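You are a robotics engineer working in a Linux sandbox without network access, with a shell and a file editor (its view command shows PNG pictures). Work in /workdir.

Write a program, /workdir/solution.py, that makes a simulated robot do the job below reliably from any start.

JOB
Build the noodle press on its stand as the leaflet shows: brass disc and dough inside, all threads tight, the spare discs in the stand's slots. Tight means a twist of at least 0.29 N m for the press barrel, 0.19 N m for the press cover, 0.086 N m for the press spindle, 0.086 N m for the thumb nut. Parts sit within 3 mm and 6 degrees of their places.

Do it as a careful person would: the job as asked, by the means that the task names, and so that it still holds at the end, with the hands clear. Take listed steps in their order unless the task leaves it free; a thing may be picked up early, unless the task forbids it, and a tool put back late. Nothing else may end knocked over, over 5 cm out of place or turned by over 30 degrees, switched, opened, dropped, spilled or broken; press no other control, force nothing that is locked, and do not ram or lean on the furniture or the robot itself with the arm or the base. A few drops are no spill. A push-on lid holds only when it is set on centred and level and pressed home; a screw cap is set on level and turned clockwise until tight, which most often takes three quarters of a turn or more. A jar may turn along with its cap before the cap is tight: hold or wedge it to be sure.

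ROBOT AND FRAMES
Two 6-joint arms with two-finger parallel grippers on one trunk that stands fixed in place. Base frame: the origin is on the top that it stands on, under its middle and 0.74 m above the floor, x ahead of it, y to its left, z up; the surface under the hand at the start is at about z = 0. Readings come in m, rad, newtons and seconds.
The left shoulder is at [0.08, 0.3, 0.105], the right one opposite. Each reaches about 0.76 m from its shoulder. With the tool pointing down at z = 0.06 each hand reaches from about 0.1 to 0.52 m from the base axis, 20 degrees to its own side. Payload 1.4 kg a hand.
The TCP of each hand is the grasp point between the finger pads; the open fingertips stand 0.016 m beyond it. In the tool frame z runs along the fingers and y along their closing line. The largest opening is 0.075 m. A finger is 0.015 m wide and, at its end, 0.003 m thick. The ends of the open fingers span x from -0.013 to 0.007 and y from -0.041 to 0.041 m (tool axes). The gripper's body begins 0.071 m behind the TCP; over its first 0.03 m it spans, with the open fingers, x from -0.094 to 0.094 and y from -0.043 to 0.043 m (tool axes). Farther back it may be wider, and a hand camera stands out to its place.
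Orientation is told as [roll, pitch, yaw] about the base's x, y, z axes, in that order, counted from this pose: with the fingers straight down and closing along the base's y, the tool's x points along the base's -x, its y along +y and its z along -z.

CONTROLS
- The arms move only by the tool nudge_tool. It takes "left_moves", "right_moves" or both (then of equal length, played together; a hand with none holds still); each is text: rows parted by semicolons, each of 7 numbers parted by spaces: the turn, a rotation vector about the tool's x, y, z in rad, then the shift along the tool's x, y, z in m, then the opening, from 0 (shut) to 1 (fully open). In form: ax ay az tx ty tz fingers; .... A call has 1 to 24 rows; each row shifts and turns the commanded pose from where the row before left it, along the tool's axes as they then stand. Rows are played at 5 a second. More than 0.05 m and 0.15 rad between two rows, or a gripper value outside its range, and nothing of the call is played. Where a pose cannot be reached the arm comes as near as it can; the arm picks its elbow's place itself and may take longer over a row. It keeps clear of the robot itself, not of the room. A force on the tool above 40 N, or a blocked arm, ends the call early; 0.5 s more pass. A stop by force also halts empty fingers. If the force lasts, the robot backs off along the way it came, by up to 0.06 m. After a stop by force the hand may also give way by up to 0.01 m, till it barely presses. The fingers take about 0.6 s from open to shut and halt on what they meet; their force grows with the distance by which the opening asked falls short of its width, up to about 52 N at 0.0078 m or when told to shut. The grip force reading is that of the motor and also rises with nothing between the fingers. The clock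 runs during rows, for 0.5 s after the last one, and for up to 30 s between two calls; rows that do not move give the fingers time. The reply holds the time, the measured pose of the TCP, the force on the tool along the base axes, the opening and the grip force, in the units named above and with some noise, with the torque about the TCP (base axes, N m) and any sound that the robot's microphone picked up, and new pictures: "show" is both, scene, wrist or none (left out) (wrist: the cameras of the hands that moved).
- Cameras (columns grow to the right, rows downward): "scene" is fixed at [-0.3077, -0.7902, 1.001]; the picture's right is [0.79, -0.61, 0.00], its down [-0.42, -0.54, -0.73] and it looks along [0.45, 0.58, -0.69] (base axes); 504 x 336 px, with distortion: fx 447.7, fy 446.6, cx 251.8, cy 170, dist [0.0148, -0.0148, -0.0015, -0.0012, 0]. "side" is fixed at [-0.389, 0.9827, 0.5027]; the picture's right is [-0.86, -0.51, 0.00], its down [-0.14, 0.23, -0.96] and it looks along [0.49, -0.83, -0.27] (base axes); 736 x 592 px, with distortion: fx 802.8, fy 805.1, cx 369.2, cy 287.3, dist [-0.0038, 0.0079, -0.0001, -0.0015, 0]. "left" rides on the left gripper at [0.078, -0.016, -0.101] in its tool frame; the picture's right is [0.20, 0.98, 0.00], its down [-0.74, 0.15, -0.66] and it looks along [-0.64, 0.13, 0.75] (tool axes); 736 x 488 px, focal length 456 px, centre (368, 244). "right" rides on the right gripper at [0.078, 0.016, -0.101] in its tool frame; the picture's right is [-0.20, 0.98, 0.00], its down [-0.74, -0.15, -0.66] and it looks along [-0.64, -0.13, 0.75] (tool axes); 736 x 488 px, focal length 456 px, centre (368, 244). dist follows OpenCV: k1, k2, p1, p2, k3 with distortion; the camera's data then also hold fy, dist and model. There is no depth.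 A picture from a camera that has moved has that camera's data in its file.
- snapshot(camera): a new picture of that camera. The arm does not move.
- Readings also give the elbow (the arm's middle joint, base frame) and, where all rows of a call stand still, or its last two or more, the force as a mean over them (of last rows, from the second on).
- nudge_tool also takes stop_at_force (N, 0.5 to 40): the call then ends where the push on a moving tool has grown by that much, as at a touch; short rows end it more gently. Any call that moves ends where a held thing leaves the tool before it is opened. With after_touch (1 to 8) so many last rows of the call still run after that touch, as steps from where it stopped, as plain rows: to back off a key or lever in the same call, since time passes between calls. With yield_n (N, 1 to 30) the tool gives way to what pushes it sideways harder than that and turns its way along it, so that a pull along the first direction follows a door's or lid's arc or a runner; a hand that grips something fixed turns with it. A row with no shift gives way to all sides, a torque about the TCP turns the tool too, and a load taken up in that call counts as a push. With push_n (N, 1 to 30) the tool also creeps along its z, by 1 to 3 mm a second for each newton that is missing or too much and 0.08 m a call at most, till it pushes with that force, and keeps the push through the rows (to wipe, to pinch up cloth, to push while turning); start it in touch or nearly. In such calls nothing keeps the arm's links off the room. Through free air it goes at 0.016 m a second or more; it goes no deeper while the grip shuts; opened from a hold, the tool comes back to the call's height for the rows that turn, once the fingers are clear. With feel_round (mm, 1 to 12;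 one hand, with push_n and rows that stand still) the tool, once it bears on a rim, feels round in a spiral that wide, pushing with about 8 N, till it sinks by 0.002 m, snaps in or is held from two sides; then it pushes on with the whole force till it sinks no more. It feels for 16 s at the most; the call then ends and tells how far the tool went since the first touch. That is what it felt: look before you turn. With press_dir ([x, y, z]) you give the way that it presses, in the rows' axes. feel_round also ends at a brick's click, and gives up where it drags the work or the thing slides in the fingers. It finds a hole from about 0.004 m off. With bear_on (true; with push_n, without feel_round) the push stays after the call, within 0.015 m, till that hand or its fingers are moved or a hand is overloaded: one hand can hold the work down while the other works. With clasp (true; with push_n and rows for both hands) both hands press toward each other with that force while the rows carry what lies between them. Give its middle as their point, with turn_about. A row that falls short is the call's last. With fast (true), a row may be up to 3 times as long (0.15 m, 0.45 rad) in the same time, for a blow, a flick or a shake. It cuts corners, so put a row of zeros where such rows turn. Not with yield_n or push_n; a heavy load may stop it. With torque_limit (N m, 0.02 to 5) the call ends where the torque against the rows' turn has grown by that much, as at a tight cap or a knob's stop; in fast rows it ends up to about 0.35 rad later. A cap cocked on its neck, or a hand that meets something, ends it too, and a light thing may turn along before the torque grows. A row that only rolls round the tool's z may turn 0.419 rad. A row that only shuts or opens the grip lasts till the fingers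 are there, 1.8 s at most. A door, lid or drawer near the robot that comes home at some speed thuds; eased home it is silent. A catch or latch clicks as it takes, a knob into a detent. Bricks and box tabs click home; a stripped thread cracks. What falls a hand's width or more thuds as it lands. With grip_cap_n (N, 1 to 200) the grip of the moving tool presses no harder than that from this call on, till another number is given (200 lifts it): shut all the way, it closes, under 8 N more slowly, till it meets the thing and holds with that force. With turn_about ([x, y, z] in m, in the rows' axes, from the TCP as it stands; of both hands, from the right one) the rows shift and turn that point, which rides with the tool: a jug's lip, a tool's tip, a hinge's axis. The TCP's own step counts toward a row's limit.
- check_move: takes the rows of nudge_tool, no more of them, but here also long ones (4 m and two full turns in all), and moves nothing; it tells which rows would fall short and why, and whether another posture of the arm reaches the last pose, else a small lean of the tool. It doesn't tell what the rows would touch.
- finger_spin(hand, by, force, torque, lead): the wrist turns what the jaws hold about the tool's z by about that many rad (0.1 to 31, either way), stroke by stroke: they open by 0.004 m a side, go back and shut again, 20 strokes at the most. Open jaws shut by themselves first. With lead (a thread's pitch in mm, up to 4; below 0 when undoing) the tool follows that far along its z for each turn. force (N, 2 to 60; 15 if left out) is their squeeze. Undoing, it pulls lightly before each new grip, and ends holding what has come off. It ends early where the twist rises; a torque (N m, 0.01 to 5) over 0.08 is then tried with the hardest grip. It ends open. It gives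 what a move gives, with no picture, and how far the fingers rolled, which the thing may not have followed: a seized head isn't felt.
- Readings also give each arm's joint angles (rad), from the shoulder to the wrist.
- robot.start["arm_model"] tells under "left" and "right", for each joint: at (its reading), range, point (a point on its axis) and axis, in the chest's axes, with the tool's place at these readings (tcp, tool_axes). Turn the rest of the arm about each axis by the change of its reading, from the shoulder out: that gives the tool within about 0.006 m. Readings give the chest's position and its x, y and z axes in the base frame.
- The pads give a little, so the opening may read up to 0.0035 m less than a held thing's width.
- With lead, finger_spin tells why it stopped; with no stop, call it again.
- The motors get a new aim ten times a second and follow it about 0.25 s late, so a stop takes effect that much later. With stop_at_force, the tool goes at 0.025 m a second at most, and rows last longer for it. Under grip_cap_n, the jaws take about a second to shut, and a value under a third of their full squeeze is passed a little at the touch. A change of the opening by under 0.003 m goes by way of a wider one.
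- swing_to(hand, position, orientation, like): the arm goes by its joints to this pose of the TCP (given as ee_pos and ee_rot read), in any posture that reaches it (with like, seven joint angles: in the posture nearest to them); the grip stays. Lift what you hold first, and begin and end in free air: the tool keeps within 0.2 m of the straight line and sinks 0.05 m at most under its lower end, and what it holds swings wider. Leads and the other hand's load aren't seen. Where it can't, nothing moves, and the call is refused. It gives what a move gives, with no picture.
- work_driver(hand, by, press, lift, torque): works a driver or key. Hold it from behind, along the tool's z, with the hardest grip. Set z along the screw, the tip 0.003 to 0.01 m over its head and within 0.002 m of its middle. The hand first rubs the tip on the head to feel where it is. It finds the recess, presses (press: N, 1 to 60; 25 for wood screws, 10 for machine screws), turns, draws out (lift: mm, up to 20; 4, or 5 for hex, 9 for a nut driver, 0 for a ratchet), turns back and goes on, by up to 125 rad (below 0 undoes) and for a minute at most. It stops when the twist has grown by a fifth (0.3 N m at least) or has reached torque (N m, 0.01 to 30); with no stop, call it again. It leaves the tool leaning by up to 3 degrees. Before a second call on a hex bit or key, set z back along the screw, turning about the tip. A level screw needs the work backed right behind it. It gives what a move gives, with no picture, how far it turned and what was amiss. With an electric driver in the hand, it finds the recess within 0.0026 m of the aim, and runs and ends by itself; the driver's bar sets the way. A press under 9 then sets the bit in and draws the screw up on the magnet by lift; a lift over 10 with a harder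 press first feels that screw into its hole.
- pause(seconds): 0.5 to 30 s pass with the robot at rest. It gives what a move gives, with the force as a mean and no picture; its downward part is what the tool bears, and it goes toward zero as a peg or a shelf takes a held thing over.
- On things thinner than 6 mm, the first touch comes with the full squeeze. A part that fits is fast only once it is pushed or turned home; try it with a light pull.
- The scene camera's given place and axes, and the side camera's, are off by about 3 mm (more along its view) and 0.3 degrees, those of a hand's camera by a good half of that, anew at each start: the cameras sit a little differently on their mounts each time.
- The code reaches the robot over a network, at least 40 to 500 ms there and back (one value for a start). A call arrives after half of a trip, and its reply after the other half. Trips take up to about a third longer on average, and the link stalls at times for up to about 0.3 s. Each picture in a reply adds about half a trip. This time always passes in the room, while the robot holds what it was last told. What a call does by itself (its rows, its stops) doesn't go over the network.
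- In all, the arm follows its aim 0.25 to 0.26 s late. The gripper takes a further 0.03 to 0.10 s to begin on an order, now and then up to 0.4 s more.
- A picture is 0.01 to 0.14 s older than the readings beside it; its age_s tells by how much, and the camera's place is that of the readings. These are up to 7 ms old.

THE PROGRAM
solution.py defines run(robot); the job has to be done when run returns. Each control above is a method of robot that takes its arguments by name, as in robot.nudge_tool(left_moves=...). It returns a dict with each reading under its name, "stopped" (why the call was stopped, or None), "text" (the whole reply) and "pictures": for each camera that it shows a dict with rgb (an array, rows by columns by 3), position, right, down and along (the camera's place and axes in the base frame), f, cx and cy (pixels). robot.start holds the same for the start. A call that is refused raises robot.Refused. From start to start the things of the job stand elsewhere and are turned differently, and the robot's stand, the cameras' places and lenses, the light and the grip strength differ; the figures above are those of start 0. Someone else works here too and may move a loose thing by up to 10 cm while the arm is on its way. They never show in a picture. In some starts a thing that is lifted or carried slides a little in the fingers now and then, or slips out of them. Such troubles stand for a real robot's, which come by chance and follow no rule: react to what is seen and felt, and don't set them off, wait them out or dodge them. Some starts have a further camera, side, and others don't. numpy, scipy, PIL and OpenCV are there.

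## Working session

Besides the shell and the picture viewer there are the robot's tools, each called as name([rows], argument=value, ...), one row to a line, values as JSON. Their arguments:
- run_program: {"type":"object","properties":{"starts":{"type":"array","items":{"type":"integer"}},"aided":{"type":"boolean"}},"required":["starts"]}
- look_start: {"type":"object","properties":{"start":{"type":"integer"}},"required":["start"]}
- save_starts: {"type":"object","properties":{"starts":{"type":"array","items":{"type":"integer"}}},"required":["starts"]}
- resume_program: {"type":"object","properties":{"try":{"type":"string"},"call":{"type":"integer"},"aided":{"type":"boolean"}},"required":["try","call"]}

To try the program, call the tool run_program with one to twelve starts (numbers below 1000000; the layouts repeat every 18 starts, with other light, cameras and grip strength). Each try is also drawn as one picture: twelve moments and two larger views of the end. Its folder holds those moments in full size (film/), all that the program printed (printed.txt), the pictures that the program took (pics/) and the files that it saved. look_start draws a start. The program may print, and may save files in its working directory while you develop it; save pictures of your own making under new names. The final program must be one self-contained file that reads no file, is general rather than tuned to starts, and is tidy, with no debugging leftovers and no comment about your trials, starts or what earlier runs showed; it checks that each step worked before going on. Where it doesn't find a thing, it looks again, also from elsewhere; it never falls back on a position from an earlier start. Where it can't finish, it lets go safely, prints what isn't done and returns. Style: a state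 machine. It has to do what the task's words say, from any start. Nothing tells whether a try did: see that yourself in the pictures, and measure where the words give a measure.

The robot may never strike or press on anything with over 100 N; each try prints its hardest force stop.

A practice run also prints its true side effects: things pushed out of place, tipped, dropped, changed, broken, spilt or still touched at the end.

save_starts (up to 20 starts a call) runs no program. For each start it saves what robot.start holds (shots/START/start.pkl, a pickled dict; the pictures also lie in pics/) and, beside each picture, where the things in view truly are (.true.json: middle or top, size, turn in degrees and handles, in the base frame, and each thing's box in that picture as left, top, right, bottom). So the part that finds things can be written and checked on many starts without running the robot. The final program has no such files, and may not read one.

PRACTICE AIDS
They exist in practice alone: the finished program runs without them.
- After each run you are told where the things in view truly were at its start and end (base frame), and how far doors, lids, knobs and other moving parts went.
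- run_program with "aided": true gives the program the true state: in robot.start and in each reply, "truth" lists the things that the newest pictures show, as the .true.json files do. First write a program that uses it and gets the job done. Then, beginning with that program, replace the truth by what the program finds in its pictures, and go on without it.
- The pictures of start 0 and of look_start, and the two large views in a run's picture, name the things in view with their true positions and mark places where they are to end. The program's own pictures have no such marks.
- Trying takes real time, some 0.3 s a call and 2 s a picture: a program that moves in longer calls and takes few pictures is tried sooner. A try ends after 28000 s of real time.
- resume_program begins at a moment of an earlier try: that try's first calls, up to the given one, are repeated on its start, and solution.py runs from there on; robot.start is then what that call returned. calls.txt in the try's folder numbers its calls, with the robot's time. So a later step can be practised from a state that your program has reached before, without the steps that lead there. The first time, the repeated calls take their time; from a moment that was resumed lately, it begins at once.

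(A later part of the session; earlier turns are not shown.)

```bash
cd /workdir; cat src/50_arm.py src/55_hand.py src/60_find.py
```

```text
# ---------------------------------------------------------------------------------------------
# One arm: moving it exactly in spite of its soft joints, and looking through its camera
# ---------------------------------------------------------------------------------------------

STIFFNESS = np.array([80.0, 80, 80, 10, 10, 10])
FRICTION_LAG = np.array([5, 9, 9, 6.5, 5, 4.5]) * 1e-3
ROWS_PER_CALL = 24


class Setback(Exception):
    """A step did not go as planned."""


def eased(count):
    """Fractions of a way, one for each row, that start and stop gently."""
    rows = np.arange(count) + 0.5
    speed = np.minimum(np.minimum(rows + 0.5, count - rows) / 2, 1)
    return np.cumsum(speed) / speed.sum()


def row(start, goal, opening):
    step = inv(start) @ goal
    numbers = (*rotvec(step), *step[:3, 3], np.clip(opening / FULL_OPENING, 0, 1))
    return " ".join("%.7f" % number for number in numbers)


class Arm:
    """command is the pose that the robot was last given, aim the joint angles that are meant, lead
    the way that each joint last went, and trim what makes up for a miss. held is the pose of the
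    load in the tool frame."""

    def __init__(self, robot, hand):
        self.robot, self.hand, self.reply = robot, hand, robot.start
        self.calibration = Calibration(hand)
        self.command, self.aim, self.lead, self.trim = self.reading, self.angles, 0.0, 0.0
        self.opening, self.grip_cap = FULL_OPENING, 200
        self.load, self.held = None, None
        self.stated_mount = inv(self.reading) @ camera_pose(robot.start["pictures"][hand])
        self.mount = self.stated_mount

    @property
    def reading(self):
        rotation = Rotation.from_euler("xyz", self.reply[self.hand + "_ee_rot"]).as_matrix()
        return pose(self.reply[self.hand + "_ee_pos"], rotation @ FINGERS_DOWN)

    @property
    def angles(self):
        return joints(self.hand, self.reading)

    @property
    def lean(self):
        return np.clip((joints(self.hand, self.command) - self.angles) / 0.004, -1, 1)

    @property
    def tool(self):
        return self.calibration.tool(self.angles, self.lean)

    @property
    def aimed(self):
        return self.calibration.tool(self.aim)

    @property
    def width(self):
        return self.reply[self.hand + "_grip_width"]

    @property
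    def torque(self):
        """The torque against a clockwise turn about the vertical."""
        return self.reply[self.hand + "_torque"][2]

    @property
    def emptied(self):
        return "left the tool" in (self.reply.get("stopped") or "")

    def solve(self, tool):
        angles = self.calibration.angles(tool)
        if self.calibration.margin(angles).min() < 0:
            raise Setback("a pose is out of reach")
        return angles

    def send(self, commands, fast=False, **stops):
        """Plays joint commands, one a row. Tells whether one of the given stops cut that short."""
        rows, previous = [], joints(self.hand, self.command)
        longest = np.array([0.048, 0.147]) * (3 if fast else 1)
        for angles in np.clip(commands, JOINT_LOW + 0.004, JOINT_HIGH - 0.004):
            way = twist_between(self.command, chain(self.hand, angles)[0])
            pieces = int((norm(way.reshape(2, 3), axis=1) / longest).max()) + 1
            for target in chain(self.hand, np.linspace(previous, angles, pieces + 1)[1:])[0]:
                rows.append(row(self.command, target, self.opening))
                self.command = target
            previous = angles
        for first in range(0, len(rows), ROWS_PER_CALL):
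            moves = {self.hand + "_moves": ";".join(rows[first:first + ROWS_PER_CALL]), **stops}
            self.reply = self.robot.nudge_tool(grip_cap_n=self.grip_cap, fast=fast, **moves)
            if self.reply["stopped"]:
                self.halted()
                if stops and not self.emptied:
                    return True
                raise Setback(self.reply["stopped"])
            if "out of reach" in self.reply["text"]:
                self.regain_command()
                raise Setback("the %s arm fell short" % self.hand)
        return False

    def halted(self):
        self.command, self.aim, self.lead, self.trim = self.reading, self.angles, 0.0, 0.0

    def regain_command(self):
        """Sets the commanded pose to the present one, where it is only roughly known."""
        self.halted()
        with suppress(self.robot.Refused):
            self.reply = self.robot.swing_to(hand=self.hand,
                                             position=self.reply[self.hand + "_ee_pos"],
                                             orientation=self.reply[self.hand + "_ee_rot"])

    def guarded(self, path):
        """Whether the robot would halt the arm on this path to keep it clear of itself."""
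        some = np.unique(np.linspace(0, len(path) - 1, ROWS_PER_CALL).round().astype(int))
        tools = [self.command, *chain(self.hand, np.array(path)[some])[0]]
        rows = ";".join(row(a, b, self.opening) for a, b in zip(tools, tools[1:]))
        return "would meet" in self.robot.check_move(**{self.hand + "_moves": rows})["text"]

    def commands(self, path, trim=0.0, press=0.0):
        """Commands that lead each joint along a path by what friction and the load hold it back,
        and that press down with so many newtons."""
        commands, lift = [], (KINDS[self.load].weight if self.load else 0) - press
        for angles in path:
            self.lead = np.clip(self.lead + (angles + trim - self.aim - self.trim) / 1.5e-3, -1, 1)
            self.aim, self.trim = angles, trim
            tool, points, axes = chain(self.hand, angles)
            sag = lift * np.cross(axes, apply(tool, PAD) - points)[:, 2] / STIFFNESS
            commands.append(angles + trim + FRICTION_LAG * self.lead + sag)
        return commands

    def straight(self, start, goal, step_mm):
        """Joint angles along a straight line of the tool."""
        way = twist_between(start, goal)
        count = max(norm(way[:3]) / (step_mm * MM), norm(way[3:]) / 0.1)
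        return self.solve(twisted(start, np.outer(eased(int(count + 2)), way), start[:3, 3]))

    def paced(self, corners, speed=1.0):
        """Joint angles, a row apart at travelling speed, along straight lines of the joints."""
        fine = np.vstack([np.linspace(a, b, 8) for a, b in zip(corners, corners[1:])])
        tools = chain(self.hand, fine)[0]
        shifts = norm(np.diff(tools[:, :3, 3], axis=0), axis=1)
        turns = norm(np.diff(tools[:, :3, :3], axis=0), axis=(1, 2)) / np.sqrt(2)
        rows = np.r_[0, np.cumsum(np.maximum(shifts / 0.04, turns / 0.135) / speed + 1e-6)]
        marks = eased(int(rows[-1] + 2.5)) * rows[-1]
        return np.transpose([np.interp(marks, rows, column) for column in fine.T])

    def follow(self, path):
        self.send(self.commands([*path, path[-1]]))

    def move(self, *goals, step_mm=10.0):
        starts = (self.aimed, *goals)
        self.follow(np.vstack([self.straight(a, b, step_mm) for a, b in zip(starts, goals)]))

    def creep(self, goal):
        """Goes through free air by short steps, each of which makes up for some of the miss."""
        start = self.aimed
        way = twist_between(start, goal)
        for share in np.linspace(0, 1, int(norm(way[:3]) / (2.6 * MM)) + 2)[1:]:
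            trim = self.trim + 0.5 * (self.aim - self.calibration.angles(self.tool))
            self.send(self.commands([self.solve(twisted(start, share * way, start[:3, 3]))], trim))
            dbg("  creep", share, twist_between(self.aimed, self.tool, (self.tool @ self.held)[:3, 3] if self.load else None) / U, self.trim * 1e3)

    def lower(self, goal):
        """Sinks by short steps to just under a goal, or until something bears the tool. Tells how
        high over the goal it ends."""
        height = (self.aimed - goal)[2, 3]
        while -2 * MM < (self.tool - goal)[2, 3] < height + 5.5 * MM:
            height -= 2.5 * MM
            self.send(self.commands([self.solve(shifted(goal, height * Z))], self.trim))
        dbg("  lowered", height / MM, twist_between(goal, self.tool, (goal @ self.held)[:3, 3]) / U)
        return (self.tool - goal)[2, 3]

    def arc(self, start, centre, angle, sink=0.0, step=0.14):
        """Joint angles that turn the tool clockwise about an upright axis."""
        twists = np.outer(eased(int(abs(angle) / step + 2.5)), np.r_[-sink * Z, -angle * Z])
        return self.solve(twisted(start, twists, centre))

    def shut(self, squeeze, rows=1):
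        self.opening, self.grip_cap = 0, squeeze
        self.send([joints(self.hand, self.command)] * rows)

    def release(self, opening):
        """Takes the strain off the arm, and opens the fingers."""
        self.aim, self.lead, self.trim, self.load = self.angles, 0.0, 0.0, None
        self.send([self.aim])
        self.opening = min(opening, FULL_OPENING)
        self.send([self.aim] * 2)

    def find_mount(self, pictures):
        """Finds where the camera sits from how the open fingers show in its pictures."""
        views = [View(picture) for picture in pictures]
        for view in views:
            view.camera = self.stated_mount
        wires, offsets = finger_wires(self.hand, self.width), np.arange(-7, 7.1, 0.5) * MM
        moves = np.array([pose(self.stated_mount[:3, :3] @ [a, b, 0])
                          for a in offsets for b in offsets])
        best = moves[rate_moves(views, wires, np.eye(4), moves, 3).argmax()]
        fit = Fit(views, wires, np.eye(4), spread(2, 0.2), (6, 4, 2),
                  pivot=self.stated_mount[:3, 3], start=best)
        self.mount = inv(fit.place) @ self.stated_mount

    def picture(self):
        return self.robot.snapshot(camera=self.hand)["pictures"][self.hand]

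    def look(self):
        view = View(self.picture())
        view.camera = self.tool @ self.mount
        mask_fingers(view, self.tool, self.width)
        return view


class Worker(Arm):
    """An arm that knows the room and the other arm, and keeps clear of them."""

    def __init__(self, robot, hand):
        super().__init__(robot, hand)
        self.room, self.other = None, None

    def balls(self, angles, opening=None, loaded=False):
        opening = max(self.opening, self.width) if opening is None else opening
        finger = FINGER_BALLS + [0, opening / 2, 0, 0]
        local = np.vstack([finger, finger * [1, -1, 1, 1], HAND_BALLS])
        local[:, 1] *= -SIDE[self.hand]
        if loaded and self.load:
            corners = apply(self.held, KINDS[self.load].corners)
            local = np.vstack([np.c_[corners, np.zeros(len(corners))], local])
        _, points, axes = chain(self.hand, angles + self.calibration.values[:6])
        links = [points[4] + 0.06 * axes[4], *np.linspace(points[3], points[2], 5)[:-1],
                 *np.linspace(points[2], points[1], 5), points[0] * [1, 1, 0.25]]
        centres = [apply(self.calibration.tool(angles), local[:, :3]),
                   apply(self.calibration.ends()[0], np.stack(links, -2))]
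        return np.concatenate(centres, -2), np.r_[local[:, 3], LINK_RADII]

    def gaps(self, angles, opening=None, without=(), beside=None, loaded=False):
        """How far the arm stays from each obstacle, from itself, and from the other arm, which
        stands where it is or at each of the joint angles in beside."""
        centres, radii = self.balls(angles, opening, loaded)
        free, free_radii = centres[..., :-UPRIGHT_LINKS, :], radii[:-UPRIGHT_LINKS]
        upright = centres[..., -UPRIGHT_LINKS:, :], radii[-UPRIGHT_LINKS:]
        guard = apply(self.calibration.tool(angles), GUARD_BALLS[:, :3] * [1, -SIDE[self.hand], 1])
        gaps = [(shape.distance(apply(inv(place), free)) - free_radii).min(-1)
                for shape, place in self.room.obstacles(without)]
        gaps += [ball_gaps(centres[..., :-len(LINK_RADII), :], radii[:-len(LINK_RADII)], *upright),
                 ball_gaps(guard, GUARD_BALLS[:, 3], *upright)]
        gaps += [ball_gaps(free, free_radii, *self.other.balls(posture, loaded=True)) - 12 * MM
                 for posture in ([self.other.aim] if beside is None else beside)]
        return np.stack(gaps, -1)

    def dislike(self, tools, opening=None, without=(), beside=None):
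        """A cost for each tool pose: for joints near their ends and for things near the arm."""
        angles = self.calibration.angles(tools)
        margin = self.calibration.margin(angles)
        cost, able = np.full(margin.shape, np.inf), margin > 0.05
        if able.any():
            gaps = np.maximum(self.gaps(angles[able], opening, without, beside), -2 * MM)
            crowding = np.where(gaps > -2 * MM, 2 * np.exp(-gaps / (4 * MM)), np.inf).sum(-1)
            cost[able] = (crowding + 3 * np.exp(-margin[able] / 0.08)
                          + 0.15 * norm(angles[able][:, 4:], axis=-1))
        return cost

    def clear_way(self, path, berth):
        """Whether a path keeps this distance, but for leaving and reaching close quarters."""
        fine = np.vstack([np.linspace(a, b, 2, endpoint=False)
                          for a, b in zip([self.aim, *path], path)] + [path[-1]])
        if self.calibration.margin(path).min() < min(self.calibration.margin(self.aim), 0):
            return False
        gaps = self.gaps(fine, loaded=True)
        tips = chain(self.hand, fine)[0][:, :3, 3]
        needed = berth
        for end in (0, -1):
            away = norm(tips - tips[end], axis=1)[:, None]
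            needed = np.minimum(needed, gaps[end] - 0.3 * np.abs(gaps[end]) - MM + 6 * berth * away)
        return gaps[-1].min() > -3 * MM and (gaps > needed).all() and not self.guarded(path)

    def toll(self, path):
        """A path's length in rows, and more for skimming the ground, where things get moved."""
        centres, radii = self.balls(np.array([self.aim, *path]), loaded=True)
        lowest = (centres[..., 2] - radii)[:, :-len(LINK_RADII)].min(1)
        strides = norm(np.diff(centres[:, 0, :2], axis=0), axis=1)
        return len(path) + 100 * strides[lowest[1:] + lowest[:-1] < 0.21].sum()

    def retreats(self, angles):
        """These joint angles, and some that draw the tool up or back from there."""
        tool = self.calibration.tool(angles)
        back = self.calibration.angles(shifted(tool @ pose(-0.07 * Z), 0.01 * Z))
        return [angles, self.raised(back, 0),
                *(self.raised(angles, height) for height in (0.04, 0.09, 0.15, 0.22))]

    def way_to(self, goal):
        """The best of some paths, over and round things, that is clear."""
        rng = np.random.default_rng(0)
        detours = [(a, b) for a in self.retreats(self.aim) for b in self.retreats(goal)]
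        wandering = rng.normal(detours * 4, [0.25, 0.3, 0.25, 0.2, 0.1, 0.2])
        for berth in (25 * MM, 9 * MM):
            for ways in (detours, wandering):
                paths = [self.paced([self.aim, *way, goal], berth / 0.025) for way in ways]
                for path in sorted(paths, key=self.toll):
                    if self.clear_way(path, berth):
                        dbg("way", berth / MM, ways is wandering, len(path))
                        return path
        raise Setback("no clear way for the %s arm" % self.hand)

    def travel(self, tool):
        goal = self.solve(tool)
        if norm(goal - self.aim) > 0.02:
            self.follow(self.way_to(goal))

    def travel_to_best(self, tools, costs):
        """Goes to the least disliked of some poses to which there is a way; tells if it did."""
        for index in np.argsort(costs)[:min(4, np.isfinite(costs).sum())]:
            try:
                path = self.way_to(self.solve(tools[index]))
            except Setback:
                continue
            self.follow(path)
            return True
        return False

    def raised(self, angles, height, margin=0.15):
        """The joint angles with the tool so much higher, tipped outward as far as that needs."""
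        tool = shifted(self.calibration.tool(angles), height * Z)
        tips = np.outer(np.arange(0, 1.3, 0.02), [np.sin(angles[0]), -np.cos(angles[0]), 0])
        choices = self.calibration.angles(turn_about(tool[:3, 3], tips) @ tool)
        return choices[np.minimum(self.calibration.margin(choices), margin).argmax()]

    def lift(self, height):
        heights = eased(int(height / 0.009 + 2)) * height
        self.follow([self.raised(self.aim, up, np.clip(self.calibration.margin(self.aim), 0, 0.05))
                     for up in heights])

    def polar(self, reach, bearing, height, pitch, yaw=0):
        """A tool pose told from the arm's foot; bearing and yaw count outward, in degrees."""
        tool = (pose(shoulder(self.hand) * [1, 1, 0]) @ about(Z, SIDE[self.hand] * bearing * DEG)
                @ pose([reach, 0, height]) @ about(Z, SIDE[self.hand] * yaw * DEG)
                @ about(Y, np.pi - pitch * DEG))
        return self.calibration.tool(self.raised(self.calibration.angles(tool), 0, 0.04))

    @property
    def parked(self):
        return self.polar(0.25, 0, 0.2, 25)

    def park(self):
        self.travel(self.parked)

    def view_from(self, point, distances, pitches, yaws, slant=35, beside=None):
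        """Goes where the camera sees a point, slant degrees off the tool's axis, if it can."""
        eye, bearing = self.mount[:3, 3], heading(point - shoulder(self.hand))
        ray = np.sin(slant * DEG) * unit(-eye * [1, 1, 0]) + np.cos(slant * DEG) * Z
        distance, pitch, yaw = np.reshape(np.meshgrid(distances, pitches, yaws), (3, -1))
        tools = (pose(point) @ about(Z, bearing + yaw * DEG) @ about(Y, np.pi - pitch * DEG)
                 @ pose(-eye - np.outer(distance, ray)))
        costs = self.dislike(tools, beside=beside) + 8 * distance + pitch * DEG
        for index in np.flatnonzero(np.isfinite(costs)):
            camera = apply(tools[index], eye)
            before = point + 0.05 * unit(camera - point) + 0.015 * np.array([X, -X, Y, -Y])
            costs[index] += hidden(before, camera, self.room.things()).sum()
        return self.travel_to_best(tools, np.where(tools[:, 2, 3] > 0.11, costs, np.inf))


# ---------------------------------------------------------------------------------------------
# Finding the loose parts
# ---------------------------------------------------------------------------------------------

TILE = 0.08
FIXTURES = Shape(*BOARD.prisms[1:])


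def grid(half, step):
    marks = np.arange(-half, half + step / 2, step)
    return np.array([[x, y, 0] for x in marks for y in marks])


def tipped(angles, ways):
    """Attitudes that lean by each of these angles toward so many sides."""
    sides = np.arange(ways) * 2 * np.pi / ways
    return [about([np.cos(side), np.sin(side), 0], angle * DEG) for angle in angles for side in sides]


ATTITUDES = {RING: list(about(Z, np.array([0, 20, 40]) * DEG)),
             BARREL: tipped([0], 1) + tipped([90], 20)[:10],
             DOUGH: tipped([0], 1) + tipped([90], 12)[:6],
             PISTON: tipped([0], 1) + tipped([35], 4),
             COVER: tipped([0], 1) + tipped([15], 4),
             SPINDLE: tipped([84], 24),
             HANDLE: list(about(Z, np.arange(0, 180, 10) * DEG)),
             **{name: tipped([0], 1) for name in (NUT, BRASS, *SPARES)}}


def best_views(views, points, count):
    """The views that show the most of these points from near by."""
    worth = np.array([view.sees(points).mean() / norm(view.eye - points.mean(0)) for view in views])
    return [views[i] for i in np.argsort(-worth)[:count] if worth[i] > 0.5]


def best_spot(views, room, kind, attitude, spots, slack):
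    """How well the pictures show a part in this attitude at the best of these spots, and where."""
    places = room.resting(kind, attitude, spots)
    centre = places[len(places) // 2]
    rates = rate_moves(views, kind.shape, centre, places @ inv(centre), slack, 70)
    return rates.max(), places[rates.argmax()]


def best_first(found):
    return [place for _, place in sorted(found, key=lambda pair: -pair[0])]


def settle(views, room, name, spot):
    """How well the pictures show a part near a spot, however it may lie there, and its pose."""
    kind, spots = KINDS[name], spot * [1, 1, 0] + grid(12 * MM, 3 * MM)
    attitudes = tipped([0, 180], 1) + tipped([18, 38], 6) + tipped([90], 12) + tipped([135], 8)
    if name == RING:
        attitudes = [attitude @ turn for attitude in attitudes for turn in ATTITUDES[RING]]
    places = best_first([best_spot(views, room, kind, attitude, spots, 3) for attitude in attitudes])
    fits = [Fit(views, kind.shape, place, spread(4, 6), (8, 5, 4), pivot=apply(place, kind.middle))
            for place in places[:8]]
    place = max(fits, key=lambda fit: (fit.score - 0.2) * fit.count).place
    rate = rate_moves(views, kind.shape, place, np.eye(4)[None], 3)[0]
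    if norm(lean_of(place)) < (4 if name in (BARREL, HANDLE, SPINDLE) else 8) * DEG:
        attitude = pose(rotation=rot(-lean_of(place)) @ place[:3, :3])
        place = room.resting(kind, attitude, apply(place, kind.middle[None]) * [1, 1, 0])[0]
    return rate, place


def sighting(views, room, name, tiles):
    """How well the pictures show a part within these square patches of ground, and its pose."""
    kind, found, spots = KINDS[name], [], []
    for tile in tiles:
        patch = tile + grid(TILE / 2, 5 * MM)
        near = best_views(views, patch[::5] + 0.02 * Z, 5)
        found += [best_spot(near, room, kind, attitude, patch, 4)
                  for attitude in ATTITUDES[name] if near]
    taken, settled = room.things([name]) + [(PLATTER, room.board)], [(0.0, None)]
    for place in best_first(found):
        spot = apply(place, kind.middle)
        if (len(spots) < 3 and all(norm(spot - other) > 0.02 for other in spots)
                and all(shape.distance(apply(inv(at), spot)) > 3 * MM for shape, at in taken)):
            spots.append(spot)
            near = best_views(views, apply(place, kind.corners), 5)
            settled += [settle(near, room, name, spot)] if near else []
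    return max(settled, key=lambda pair: pair[0])


def find_board(views):
    """The board's pose from the fixed cameras, and how well they show it."""
    shape, found = Group(Room(np.eye(4)).things()), []
    moves = pose(grid(0.1, 8 * MM))
    for spot in ([0.33, y, 0] for y in (-0.2, 0, 0.2)):
        for place in pose(spot) @ about(Z, np.arange(-24, 25, 3) * DEG):
            rates = rate_moves(views, shape, place, moves, 3)
            found.append((rates.max(), moves[rates.argmax()] @ place))
    place = best_first(found)[0]
    fits = [Fit([view], shape, place, spread([8, 8, 0.01], [0.01, 0.01, 2]), (8, 5, 3, 2))
            for view in views]
    twist = np.average([twist_between(place, fit.place) for fit in fits], 0,
                       [fit.score * fit.count + 1e-6 for fit in fits])
    return twisted(place, twist, place[:3, 3]), max(rate for rate, _ in found)


def find_leaflet(views, board):
    """The leaflet's pose behind the board, and how well the pictures show it."""
    shifts = [[x * MM, y * MM, 0] for x in range(-30, 31, 3) for y in range(-160, 161, 4)]
    moves, found = board @ pose(shifts) @ inv(board), []
    for turn in about(Z, np.arange(-9, 10, 1.5) * DEG):
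        place = board @ pose([0.157, 0, 0]) @ turn @ LEAFLET_LEAN
        rates = rate_moves(views, LEAFLET, place, moves, 4)
        found.append((rates.max(), moves[rates.argmax()] @ place))
    return best_first(found)[0], max(rate for rate, _ in found)


def holes_in_place(view, centre):
    """How many of the brass disc's 37 holes, on circles 5 mm apart, lie level round a centre."""
    light = view.lab[..., 0]
    around = cv2.morphologyEx(light, cv2.MORPH_CLOSE, np.ones((7, 7), np.uint8))
    dark = (light == cv2.erode(light, np.ones((5, 5), np.uint8))) & (light < 0.85 * around)
    rays = view.rays(np.argwhere(dark)[:, ::-1])
    holes = view.eye - centre + rays * (centre - view.eye)[2] / rays[:, 2:]
    holes = holes[norm(holes, axis=1) < 18 * MM]
    radii = norm(holes - grid(1.6 * MM, 0.2 * MM)[:, None], axis=2)
    dbg("holes", (np.abs(wrap(radii, 5 * MM)) < 0.4 * MM).sum(1).max())
    return (np.abs(wrap(radii, 5 * MM)) < 0.4 * MM).sum(1).max()
```

```bash
cd /workdir; cat src/65_eyes.py src/68_plan.py src/90_run.py
```

```text
# Reach, bearing, height, pitch and yaw of the poses from which each hand sees all of its side.
SURVEY = [(0.22, -35, 0.165, 0, 0), (0.2, -60, 0.165, 0, 0), (0.33, -45, 0.17, 25, 0),
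          (0.33, -65, 0.15, 5, 60), (0.36, -70, 0.16, 10, 0), (0.22, -30, 0.165, 0, -50),
          (0.16, -15, 0.16, 0, 0), (0.22, 20, 0.165, 0, -50), (0.22, 45, 0.165, 0, -100),
          (0.35, -10, 0.17, 15, -60), (0.3, 0, 0.155, 0, 0), (0.22, -5, 0.165, 0, 50)]
GROUND = [tile for tile in grid(0.56, TILE) + [0.04, 0.04, 0]
          if tile[0] > 0.1 and abs(tile[1]) < 0.55
          and min(norm((tile - shoulder(hand))[:2]) for hand in SIDE) < 0.53]
SURELY, LIKELY = 0.38, 0.27  # how well the pictures have to show a part that is sought


class Eyes:
    """What both hands' cameras tell about the room, the hands themselves and their loads."""

    def __init__(self, room, arms):
        self.room, self.arms = room, arms

    def loads(self):
        return [(KINDS[arm.load].pinched, arm.tool @ arm.held) for arm in self.arms if arm.load]

    def besides(self, things):
        """All else, which may hide these things."""
        return self.loads() + [other for other in self.room.things()
                               if not any(other[1] is place for _, place in things)]

    def aligned(self, view, things, doubt, pivot):
        """The view with its camera placed by these things, and the doubt that remains."""
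        fit = trace([view], Group(things), np.eye(4), doubt, pivot, self.besides(things))
        dbg("  aligned", fit.score, fit.count, twist_between(np.eye(4), fit.place, pivot) / U)
        view = copy(view)
        view.camera = inv(fit.place) @ view.camera
        return view, inv(fit.information + inv(doubt))

    def from_parent(self, view, step):
        entry = step.entry(self.room)
        view, doubt = self.aligned(view, self.room.press(), spread(2, 0.25), entry)
        return self.aligned(view, [step.bearer(self.room)], doubt + spread([1, 1, 0.3], 0.05), entry)

    def look(self, arm):
        """Takes a picture, and learns from the board and the press where the hand truly is."""
        view, things = arm.look(), [(BOARD, self.room.board)] + self.room.press()
        doubt, pivot = arm.calibration.doubt(arm.angles, arm.lean), arm.tool[:3, 3]
        others, landmarks = self.besides(things), Group(things)
        if np.sqrt(np.trace(doubt[3:, 3:])) > 0.7 * DEG:
            fit = search([view], landmarks, np.eye(4), 0.6 * doubt, pivot, others, 6, 6000)
        else:
            fit = trace([view], landmarks, np.eye(4), 2 * doubt, pivot, others)
        dbg("cal", arm.hand, fit.score, fit.count, twist_between(arm.tool, inv(fit.place) @ arm.tool) / U)
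        if fit.score > 0.36 and fit.count > 60:
            arm.calibration.learn(arm.angles, arm.lean, inv(fit.place) @ arm.tool, fit.information)
        view.camera = arm.tool @ arm.mount
        return view

    def survey(self):
        """Pictures of all the ground in reach."""
        views = []
        for arm in self.arms:
            arm.other.park()
            arm.opening, taken = 0, []
            for where in SURVEY:
                if arm.travel_to_best([arm.polar(*where)], [0]):
                    taken.append((self.look(arm), arm.angles, arm.lean))
            for view, angles, lean in taken:
                view.camera = arm.calibration.tool(angles, lean) @ arm.mount
                views.append(view)
        leaflet, rate = find_leaflet(views, self.room.board)
        dbg("leaflet", rate, (inv(self.room.board) @ leaflet)[:3, 3])
        if rate > 0.15:
            self.room.leaflets = [leaflet]
        return views

    def look_around(self, spot):
        """Pictures of the ground round a spot, from three sides."""
        arm = min(self.arms, key=lambda arm: norm(spot - shoulder(arm.hand)))
        arm.other.park()
        arm.opening = 0
        return [self.look(arm) for yaws in ((-80, -60, -40), (-15, 0, 15), (40, 60, 80))
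                if arm.view_from(spot, (0.27, 0.3, 0.33), (-8, 0, 8, 16, 25), yaws, slant=27)]

    def find(self, name, views, near=None):
        """Seeks a part in these pictures. Tells how well they show it, and its pose."""
        tiles = [tile for tile in GROUND if near is None or norm((tile - near)[:2]) < 0.16]
        known = [(FIXTURES, self.room.board)] + self.room.things([name])[1:]
        rate, place = sighting([view.without(known) for view in views], self.room, name, tiles)
        dbg("find", name, rate, place is not None and (apply(place, KINDS[name].middle) / MM, tilt(place) / DEG))
        return rate, place

    def seek(self, name, views):
        """Finds a part in pictures of all the ground, with a closer look if they leave a doubt."""
        rate, place = self.find(name, views)
        if place is not None and rate < SURELY:
            rate, place = self.find(name, self.look_around(place[:3, 3]) + views)
        if rate > LIKELY:
            self.room.put(name, place)

    def seek_lost(self):
        """Looks for each lost part where it last was, and then everywhere."""
        for name, spot in list(self.room.lost.items()):
            if spot is not None:
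                rate, place = self.find(name, self.look_around(spot), spot)
                if rate > SURELY:
                    self.room.put(name, place)
        views = self.survey() if self.room.lost else []
        for name in list(self.room.lost):
            self.seek(name, views)

    def refit(self, name, view, shift_mm, turn_deg):
        """Measures a part anew from near by; it counts as lost if it isn't there."""
        room, place, middle = self.room, self.room.places[name], self.room.middle(name)
        firm = 0.2 if norm(lean_of(place)) < 2 * DEG else 1
        doubt = spread(shift_mm * np.array([1, 1, firm]), turn_deg * np.array([firm, firm, 1]))
        fit = search([view], KINDS[name].shape, place, doubt, middle, room.things([name]))
        dbg("refit", name, fit.score, fit.count, twist_between(place, fit.place, middle) / U)
        show("refit", [view], [(KINDS[name].shape, fit.place)])
        if fit.count > 30 and fit.score < 0.3:
            room.lose(name, middle)
            raise Setback("the %s isn't where it was" % name)
        room.put(name, fit.place)

    def see_load(self, arm, view):
        """Sees whether a part has slid between the fingers, and tells how well it shows."""
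        shape, guess, pad = KINDS[arm.load].pinched, arm.tool @ arm.held, apply(arm.tool, PAD)
        still = Fit([view], shape, guess, spread(0.7, 0.25), (5, 3, 2), self.room.things(), pad)
        slid = search([view], shape, guess, spread([2, 0.2, 2], [0.2, 3, 0.2], arm.tool), pad,
                      self.room.things())
        fit = slid if slid.merit > still.merit + 0.08 else still
        dbg("in hand", fit.score, fit.count, twist_between(arm.held, inv(arm.tool) @ fit.place, PAD) / U, "gain", slid.merit - still.merit, "width", arm.width / MM)
        show("held", [view], [(shape, fit.place)])
        arm.held = inv(arm.tool) @ fit.place
        return fit.score

    def track_stand(self, views):
        """Sees whether the stand has slid on the board."""
        room, centre, board = self.room, self.room.stand[:3, 3], [(BOARD, self.room.board)]
        slide, others = spread([3, 3, 0.5], [0.15, 0.15, 1.5]), self.besides(board)
        views = [self.aligned(view, room.press(), slide, centre)[0] for view in views]
        still = Fit(views, Group(board), np.eye(4), spread(0.3, 0.15), (4, 2), others, centre)
        slid = search(views, Group(board), np.eye(4), slide, centre, others)
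        move = twist_between(slid.place, np.eye(4), centre) * [1, 1, 0, 0, 0, 1]
        dbg("stand", still.merit, slid.merit, slid.count, move / U, "was", (inv(room.board) @ room.stand)[:2, 3] / MM)
        tell("press stand")
        if slid.merit > max(still.merit + 0.1, 0.3):
            room.move_stand(twisted(np.eye(4), move, centre))

    def sight(self, step, shape, guess, doubt, views):
        """Where these pictures show a part on or over the press, each measured from the part's
        parent, and how well they show it."""
        room, mouth = self.room, step.entry(self.room)
        total, pull, fits = inv(4 * doubt), 0, []
        for view in views:
            view, camera = self.from_parent(view, step)
            fit = search([view], shape, guess, doubt + camera, mouth, room.things([step.name]))
            depth = np.r_[0.02 * (mouth - view.eye), 0, 0, 0]
            weight = inv(camera + inv(fit.information + inv(3 * doubt)) + spread(0.3, 0.7)
                         + np.outer(depth, depth))
            total, pull = total + weight, pull + weight @ twist_between(guess, fit.place, mouth)
            fits.append(fit)
            dbg("  sight", fit.score, fit.count, twist_between(guess, fit.place, mouth) / U)
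            show("sight", [view], [(shape, fit.place), step.bearer(room)])
        dbg("sighted", np.linalg.solve(total, pull) / U, "+-", np.sqrt(np.diag(inv(total))) / U)
        return (twisted(guess, np.linalg.solve(total, pull), mouth),
                np.average([fit.merit for fit in fits], 0, [fit.count + 1 for fit in fits]))

    def locate(self, step, guess, views):
        return self.sight(step, step.kind.shape, guess, spread([1.2, 1.2, 2], 0.8), views)

    def seated(self, step, views, seat):
        """Whether a part sits in its place; of one in the barrel, that nothing sticks out."""
        if step.name == BRASS:
            return holes_in_place(self.from_parent(views[0], step)[0], apply(seat, 2 * MM * Z)) >= 27
        if step.name in (DOUGH, PISTON):
            views = [self.from_parent(view, step)[0] for view in views]
            rises = np.linspace(10 * MM - 2 * step.kind.middle[2], 0, 5) + step.mouth - step.seat
            proud = [Fit(views, step.kind.shape, place, spread(1.5, 1.5), (6, 4, 2),
                         self.room.things([step.name])).merit
                     for place in shifted(seat, np.outer(rises, Z))]
            dbg("proud", np.array(proud))
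            return max(proud) < 0.36
        place, merit = self.locate(step, seat, views)
        miss = twist_between(seat, place, apply(seat, step.kind.middle))
        dbg("seated", merit, miss / U)
        return merit > 0.24 and norm(miss[:3]) < 3.5 * MM and norm(miss[3:]) < 6 * DEG

    def square_views(self, arm, top):
        return [self.look(arm) for yaws in ((-45, -35, -25), (-10, 0, 10), (25, 35, 45))
                if arm.view_from(top, (0.12, 0.14, 0.17, 0.2), (20, 27, 35, 45), yaws, slant=21)]

    def see_square(self, arm):
        """Measures which way the spindle's square points."""
        place = self.room.places[SPINDLE]
        top = apply(place, SQUARE.high * Z)
        rest = [(Shape(*(prism for prism in KINDS[SPINDLE].shape.prisms if prism is not SQUARE)),
                 place)]
        views = [self.aligned(view, rest, spread(2, 0.2), top)[0]
                 for view in self.square_views(arm, top)]
        keep("square", views, place)
        fits = [Fit(views, Shape(SQUARE), turned, spread(0.1, [0.01, 0.01, 1.5]), (2,), rest, top)
                for turned in place @ about(Z, np.arange(0, 90, 3) * DEG)]
        fit = max(fits, key=lambda fit: fit.merit)
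        dbg("square", wrap(heading(fit.place[:3, 0]), np.pi / 2) / DEG, fit.merit, (100 * np.array([f.merit for f in fits])).astype(int))
        show("square", views, [(Shape(SQUARE), fit.place)] + rest, 0.02)
        tell(SPINDLE)
        if fit.merit < 0.15:
            raise Setback("the spindle's square isn't in sight")
        self.room.put(SPINDLE, pose(place[:3, 3]) @ about(Z, heading(fit.place[:3, 0])))
# ---------------------------------------------------------------------------------------------
# The leaflet's steps, and the choice of grips for them
# ---------------------------------------------------------------------------------------------

class Thread(NamedTuple):
    """A thread's lead and the squeeze in N that runs it in. It is tightened in steps of notch
    degrees, bearing down with press newtons, until the torque reads so many N m."""
    lead: float
    squeeze: float
    notch: float
    press: float
    torque: float


class Step:
    """A part goes onto its parent, or onto the stand.

    Heights in mm over the parent's foot: where the part ends, where it starts to go in, and where
    the fingers let it go.
    """

    def __init__(self, name, parent, seat, mouth, let_go=None, thread=None):
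        self.name, self.parent, self.thread, self.kind = name, parent, thread, KINDS[name]
        self.seat, self.mouth = seat * MM, mouth * MM
        self.let_go = self.seat if let_go is None else let_go * MM
        self.depth = self.mouth - self.let_go
        self.tolerance = 0.28 * self.depth + MM

    def base(self, room):
        """The part's pose at height zero."""
        if self.name in SPARES:
            return room.stand @ pose(SLOT_Y[self.name] * MM * Y) @ ON_EDGE
        return room.places[self.parent] if self.parent else room.stand

    def bearer(self, room):
        return room.thing(self.parent) if self.parent else (STAND, room.stand)

    def entry(self, room):
        return self.base(room)[:3, 3] + self.mouth * Z

    def targets(self, room, height):
        """The part's poses at this height. The handle mustn't bar the way to the slots."""
        base = shifted(self.base(room), height * Z)
        if self.name != HANDLE:
            return base[None]
        places = base @ about(Z, np.array([0, np.pi / 2]))
        bearings = heading((inv(room.stand) @ places)[:, :3, 0])
        return places[np.abs(wrap(bearings - 66 * DEG, np.pi)) > 28 * DEG]


STEPS = [
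    Step(RING, None, 0, 6.4),
    Step(BRASS, RING, 3.5, 17.5, let_go=19.5),
    Step(BARREL, RING, 5.3, 16, let_go=10.3, thread=Thread(2 * MM, 14, 2, 8, 0.58)),
    Step(DOUGH, BARREL, 0, 85, let_go=52),
    Step(PISTON, BARREL, 56, 85, let_go=66),
    Step(COVER, BARREL, 73, 85, let_go=78, thread=Thread(2 * MM, 12, 2, 6, 0.45)),
    Step(SPINDLE, COVER, 5.5, 25.7, let_go=22, thread=Thread(4 * MM, 18, 0.8, 2, 0.27)),
    Step(HANDLE, SPINDLE, 83, 103),
    Step(NUT, SPINDLE, 93, 103, let_go=98, thread=Thread(1 * MM, 18, 0.8, 2, 0.27)),
    *[Step(name, None, 23, 34) for name in SPARES]]

RELAY_COST = 2.5  # what it is worth to save setting a part down and taking it anew


def stand_off(tools):
    return shifted(tools @ pose(-0.035 * Z), 0.015 * Z)


class Planner:
    """Finds the cheapest way to bring a step's part to its place: by one grip or, with the part
    set down in between, by several. Costs are arrays by arm, grip and the part's symmetry."""

    def __init__(self, room, arms, step):
        self.room, self.arms, self.step, self.kind = room, arms, step, step.kind
        self.grip_costs = np.array([grip.cost for grip in self.kind.grips])
        self.onward = self.table(self.giving).min(-1)
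        self.relays, self.relay_costs = [], []

    def table(self, cost):
        return np.array([[cost(arm, tools, grip)
                          for tools, grip in zip(self.kind.tools, self.kind.grips)]
                         for arm in self.arms])

    def dislike(self, arm, tools, opening):
        return arm.dislike(tools, opening, [self.step.name], [arm.other.solve(arm.other.parked)])

    def giving(self, arm, tools, grip):
        step, opening = self.step, grip.width + 6 * MM
        low, high = (self.dislike(arm, step.targets(self.room, height)[:, None] @ tools, opening)
                     for height in (step.let_go + 2 * MM, step.mouth + 0.02))
        return (low + 0.5 * high).reshape(-1)

    def taking(self, place, arm, tools, grip):
        return (self.dislike(arm, place @ tools, grip.opening)
                + 0.5 * self.dislike(arm, stand_off(place @ tools), grip.opening))

    def free_spots(self):
        """Clear and level places to set a part down: near each arm, farther out, and between."""
        spots = np.array([tile + shift for tile in GROUND for shift in grid(0.03, 0.02)])
        heights = self.room.ground(spots[:, None] + grid(0.045, 0.045))
        spots = spots + heights[:, 4:5] * Z
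        clearance = np.min([shape.distance(apply(inv(place), spots + 0.045 * Z))
                            for shape, place in self.room.obstacles([self.step.name])[1:-1]
                            + [(FIXTURES, self.room.board)]], 0)
        worth = (np.minimum(clearance, 0.09) - 10 * np.ptp(heights, 1)
                 - np.maximum(np.abs(spots[:, 1]) - 0.42, 0))
        left, right = (norm((spots - shoulder(hand))[:, :2], axis=1) for hand in SIDE)
        chosen = []
        for astray in (left - 0.27, right - 0.27, left - 0.37, right - 0.37,
                       np.maximum(np.maximum(left, right) - 0.35, 0)):
            chosen.append(spots[(worth - 0.5 * np.abs(astray)).argmax()] * [1, 1, 0])
            worth -= np.maximum(0.08 - norm((spots - chosen[-1])[:, :2], axis=1), 0)
        return np.array(chosen)

    def plan_relays(self, overturned):
        if self.relays:
            return
        attitudes = tipped([0], 1) + (tipped([90], 8) if overturned else [])
        if len(self.kind.symmetries) < 24:
            attitudes += list(about(Z, np.array([20, 40, 90, 135]) * DEG))
        spots = self.free_spots()
        self.relays = [place for attitude in attitudes
                       for place in self.room.resting(self.kind, attitude, spots)]
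        taking = np.array([self.table(partial(self.taking, place)).min(-1) for place in self.relays])
        for _ in range(2):
            self.relay_costs = RELAY_COST + (taking + self.grip_costs + self.onward).min((1, 2))
            self.onward = np.minimum(self.onward, (taking + self.relay_costs[:, None, None]).min(0))

    def overturned(self, place):
        return (place @ self.kind.symmetries)[:, 2, 2].max() < -0.3

    def grasp(self):
        """The arm, the grip and the tool's pose in the part's frame to take the part with."""
        place = self.room.places[self.step.name]
        taking = self.table(partial(self.taking, place)) + self.grip_costs[:, None]
        for _ in range(40):
            direct = (taking + self.onward[..., None]).min()
            if not direct < taking.min() + self.onward.min() + RELAY_COST:
                self.plan_relays(self.overturned(place))
            total = taking + self.onward[..., None]
            if total.min() == np.inf:
                break
            best = np.unravel_index(total.argmin(), total.shape)
            arm, grip, tool = self.arms[best[0]], self.kind.grips[best[1]], self.kind.tools[best[1:]]
            inward = shifted(place @ tool, 6 * MM * unit((shoulder(arm.hand) - place[:3, 3]) * [1, 1, 0]))
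            corners = arm.calibration.angles(np.array([stand_off(inward), inward]))
            dbg("grasp", arm.hand, "grip", best[1], "pitch", tilt(place @ tool @ about(X, np.pi)) / DEG, "total", total.min(), "take", taking[best], "min", taking.min(), self.onward.min(), "relays", len(self.relays))
            arm.other.park()
            if not arm.guarded(arm.paced([arm.aim, arm.solve(arm.parked), *corners])):
                return arm, grip, tool
            taking[best] = np.inf
        raise Setback("no hand can take the %s" % self.step.name)

    def relay(self, arm, grip):
        """The cost and the pose of the best place to set the held part down."""
        self.plan_relays(self.overturned(arm.tool @ arm.held))
        tools = self.kind.symmetries @ inv(arm.held)
        costs = np.array([self.taking(shifted(place, 3 * MM * Z), arm, tools, grip) + min(cost, 99)
                          for place, cost in zip(self.relays, self.relay_costs)])
        relay, turn = np.unravel_index(costs.argmin(), costs.shape)
        return costs.min(), self.relays[relay] @ self.kind.symmetries[turn]

    def delivery(self, arm, grip):
        """Whether the held part can go straight to its place, and its pose there or at a relay."""
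        tools = self.kind.symmetries @ inv(arm.held)
        targets = self.step.targets(self.room, self.step.let_go)[:, None] @ self.kind.symmetries
        costs = self.giving(arm, tools, grip)
        if not costs.min() < self.onward.min() + RELAY_COST:
            cost, relay = self.relay(arm, grip)
            dbg("delivery", costs.min(), "relayed", cost)
            if cost < costs.min():
                return False, relay
        if costs.min() == np.inf:
            raise Setback("no place to bring the %s to" % self.step.name)
        if self.step.thread:
            turned = [self.giving(arm, about(Z, -angle * DEG) @ tools, grip) for angle in (30, 60, 90)]
            costs = costs + np.minimum(turned, 4).sum(0)
        return True, targets.reshape(-1, 4, 4)[costs.argmin()]

    def stroke(self):
        """The arm, the tool's pose in the part's frame and the angle of a stroke that turns it."""
        step, choices = self.step, []
        ends = pose([self.room.places[step.name][:3, 3] + 8 * MM * Z,
                     step.base(self.room)[:3, 3] + step.seat * Z])
        for arm in self.arms:
            for grip in self.kind.grips:
                tools = about(Z, np.arange(0, -360, -10) * DEG) @ grip.tool
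                worst = costs = self.dislike(arm, ends[:, None] @ tools, grip.opening).max(0)
                for tens in range(1, 17):
                    worst = np.maximum(worst, np.roll(costs, -tens))
                    choices.append((grip.cost + worst.min() + 20 / tens, arm, tools[worst.argmin()],
                                    tens * 10 * DEG))
        cost, *choice = min(choices, key=lambda choice: choice[0])
        dbg("stroke", cost, choice[0].hand, "pitch", np.arccos(-choice[1][2, 2]) / DEG, choice[2] / DEG)
        if cost == np.inf:
            raise Setback("no hand can turn the %s" % step.name)
        return choice
def run(robot):
    job = Job(robot)
    job.run(job.wake)
```

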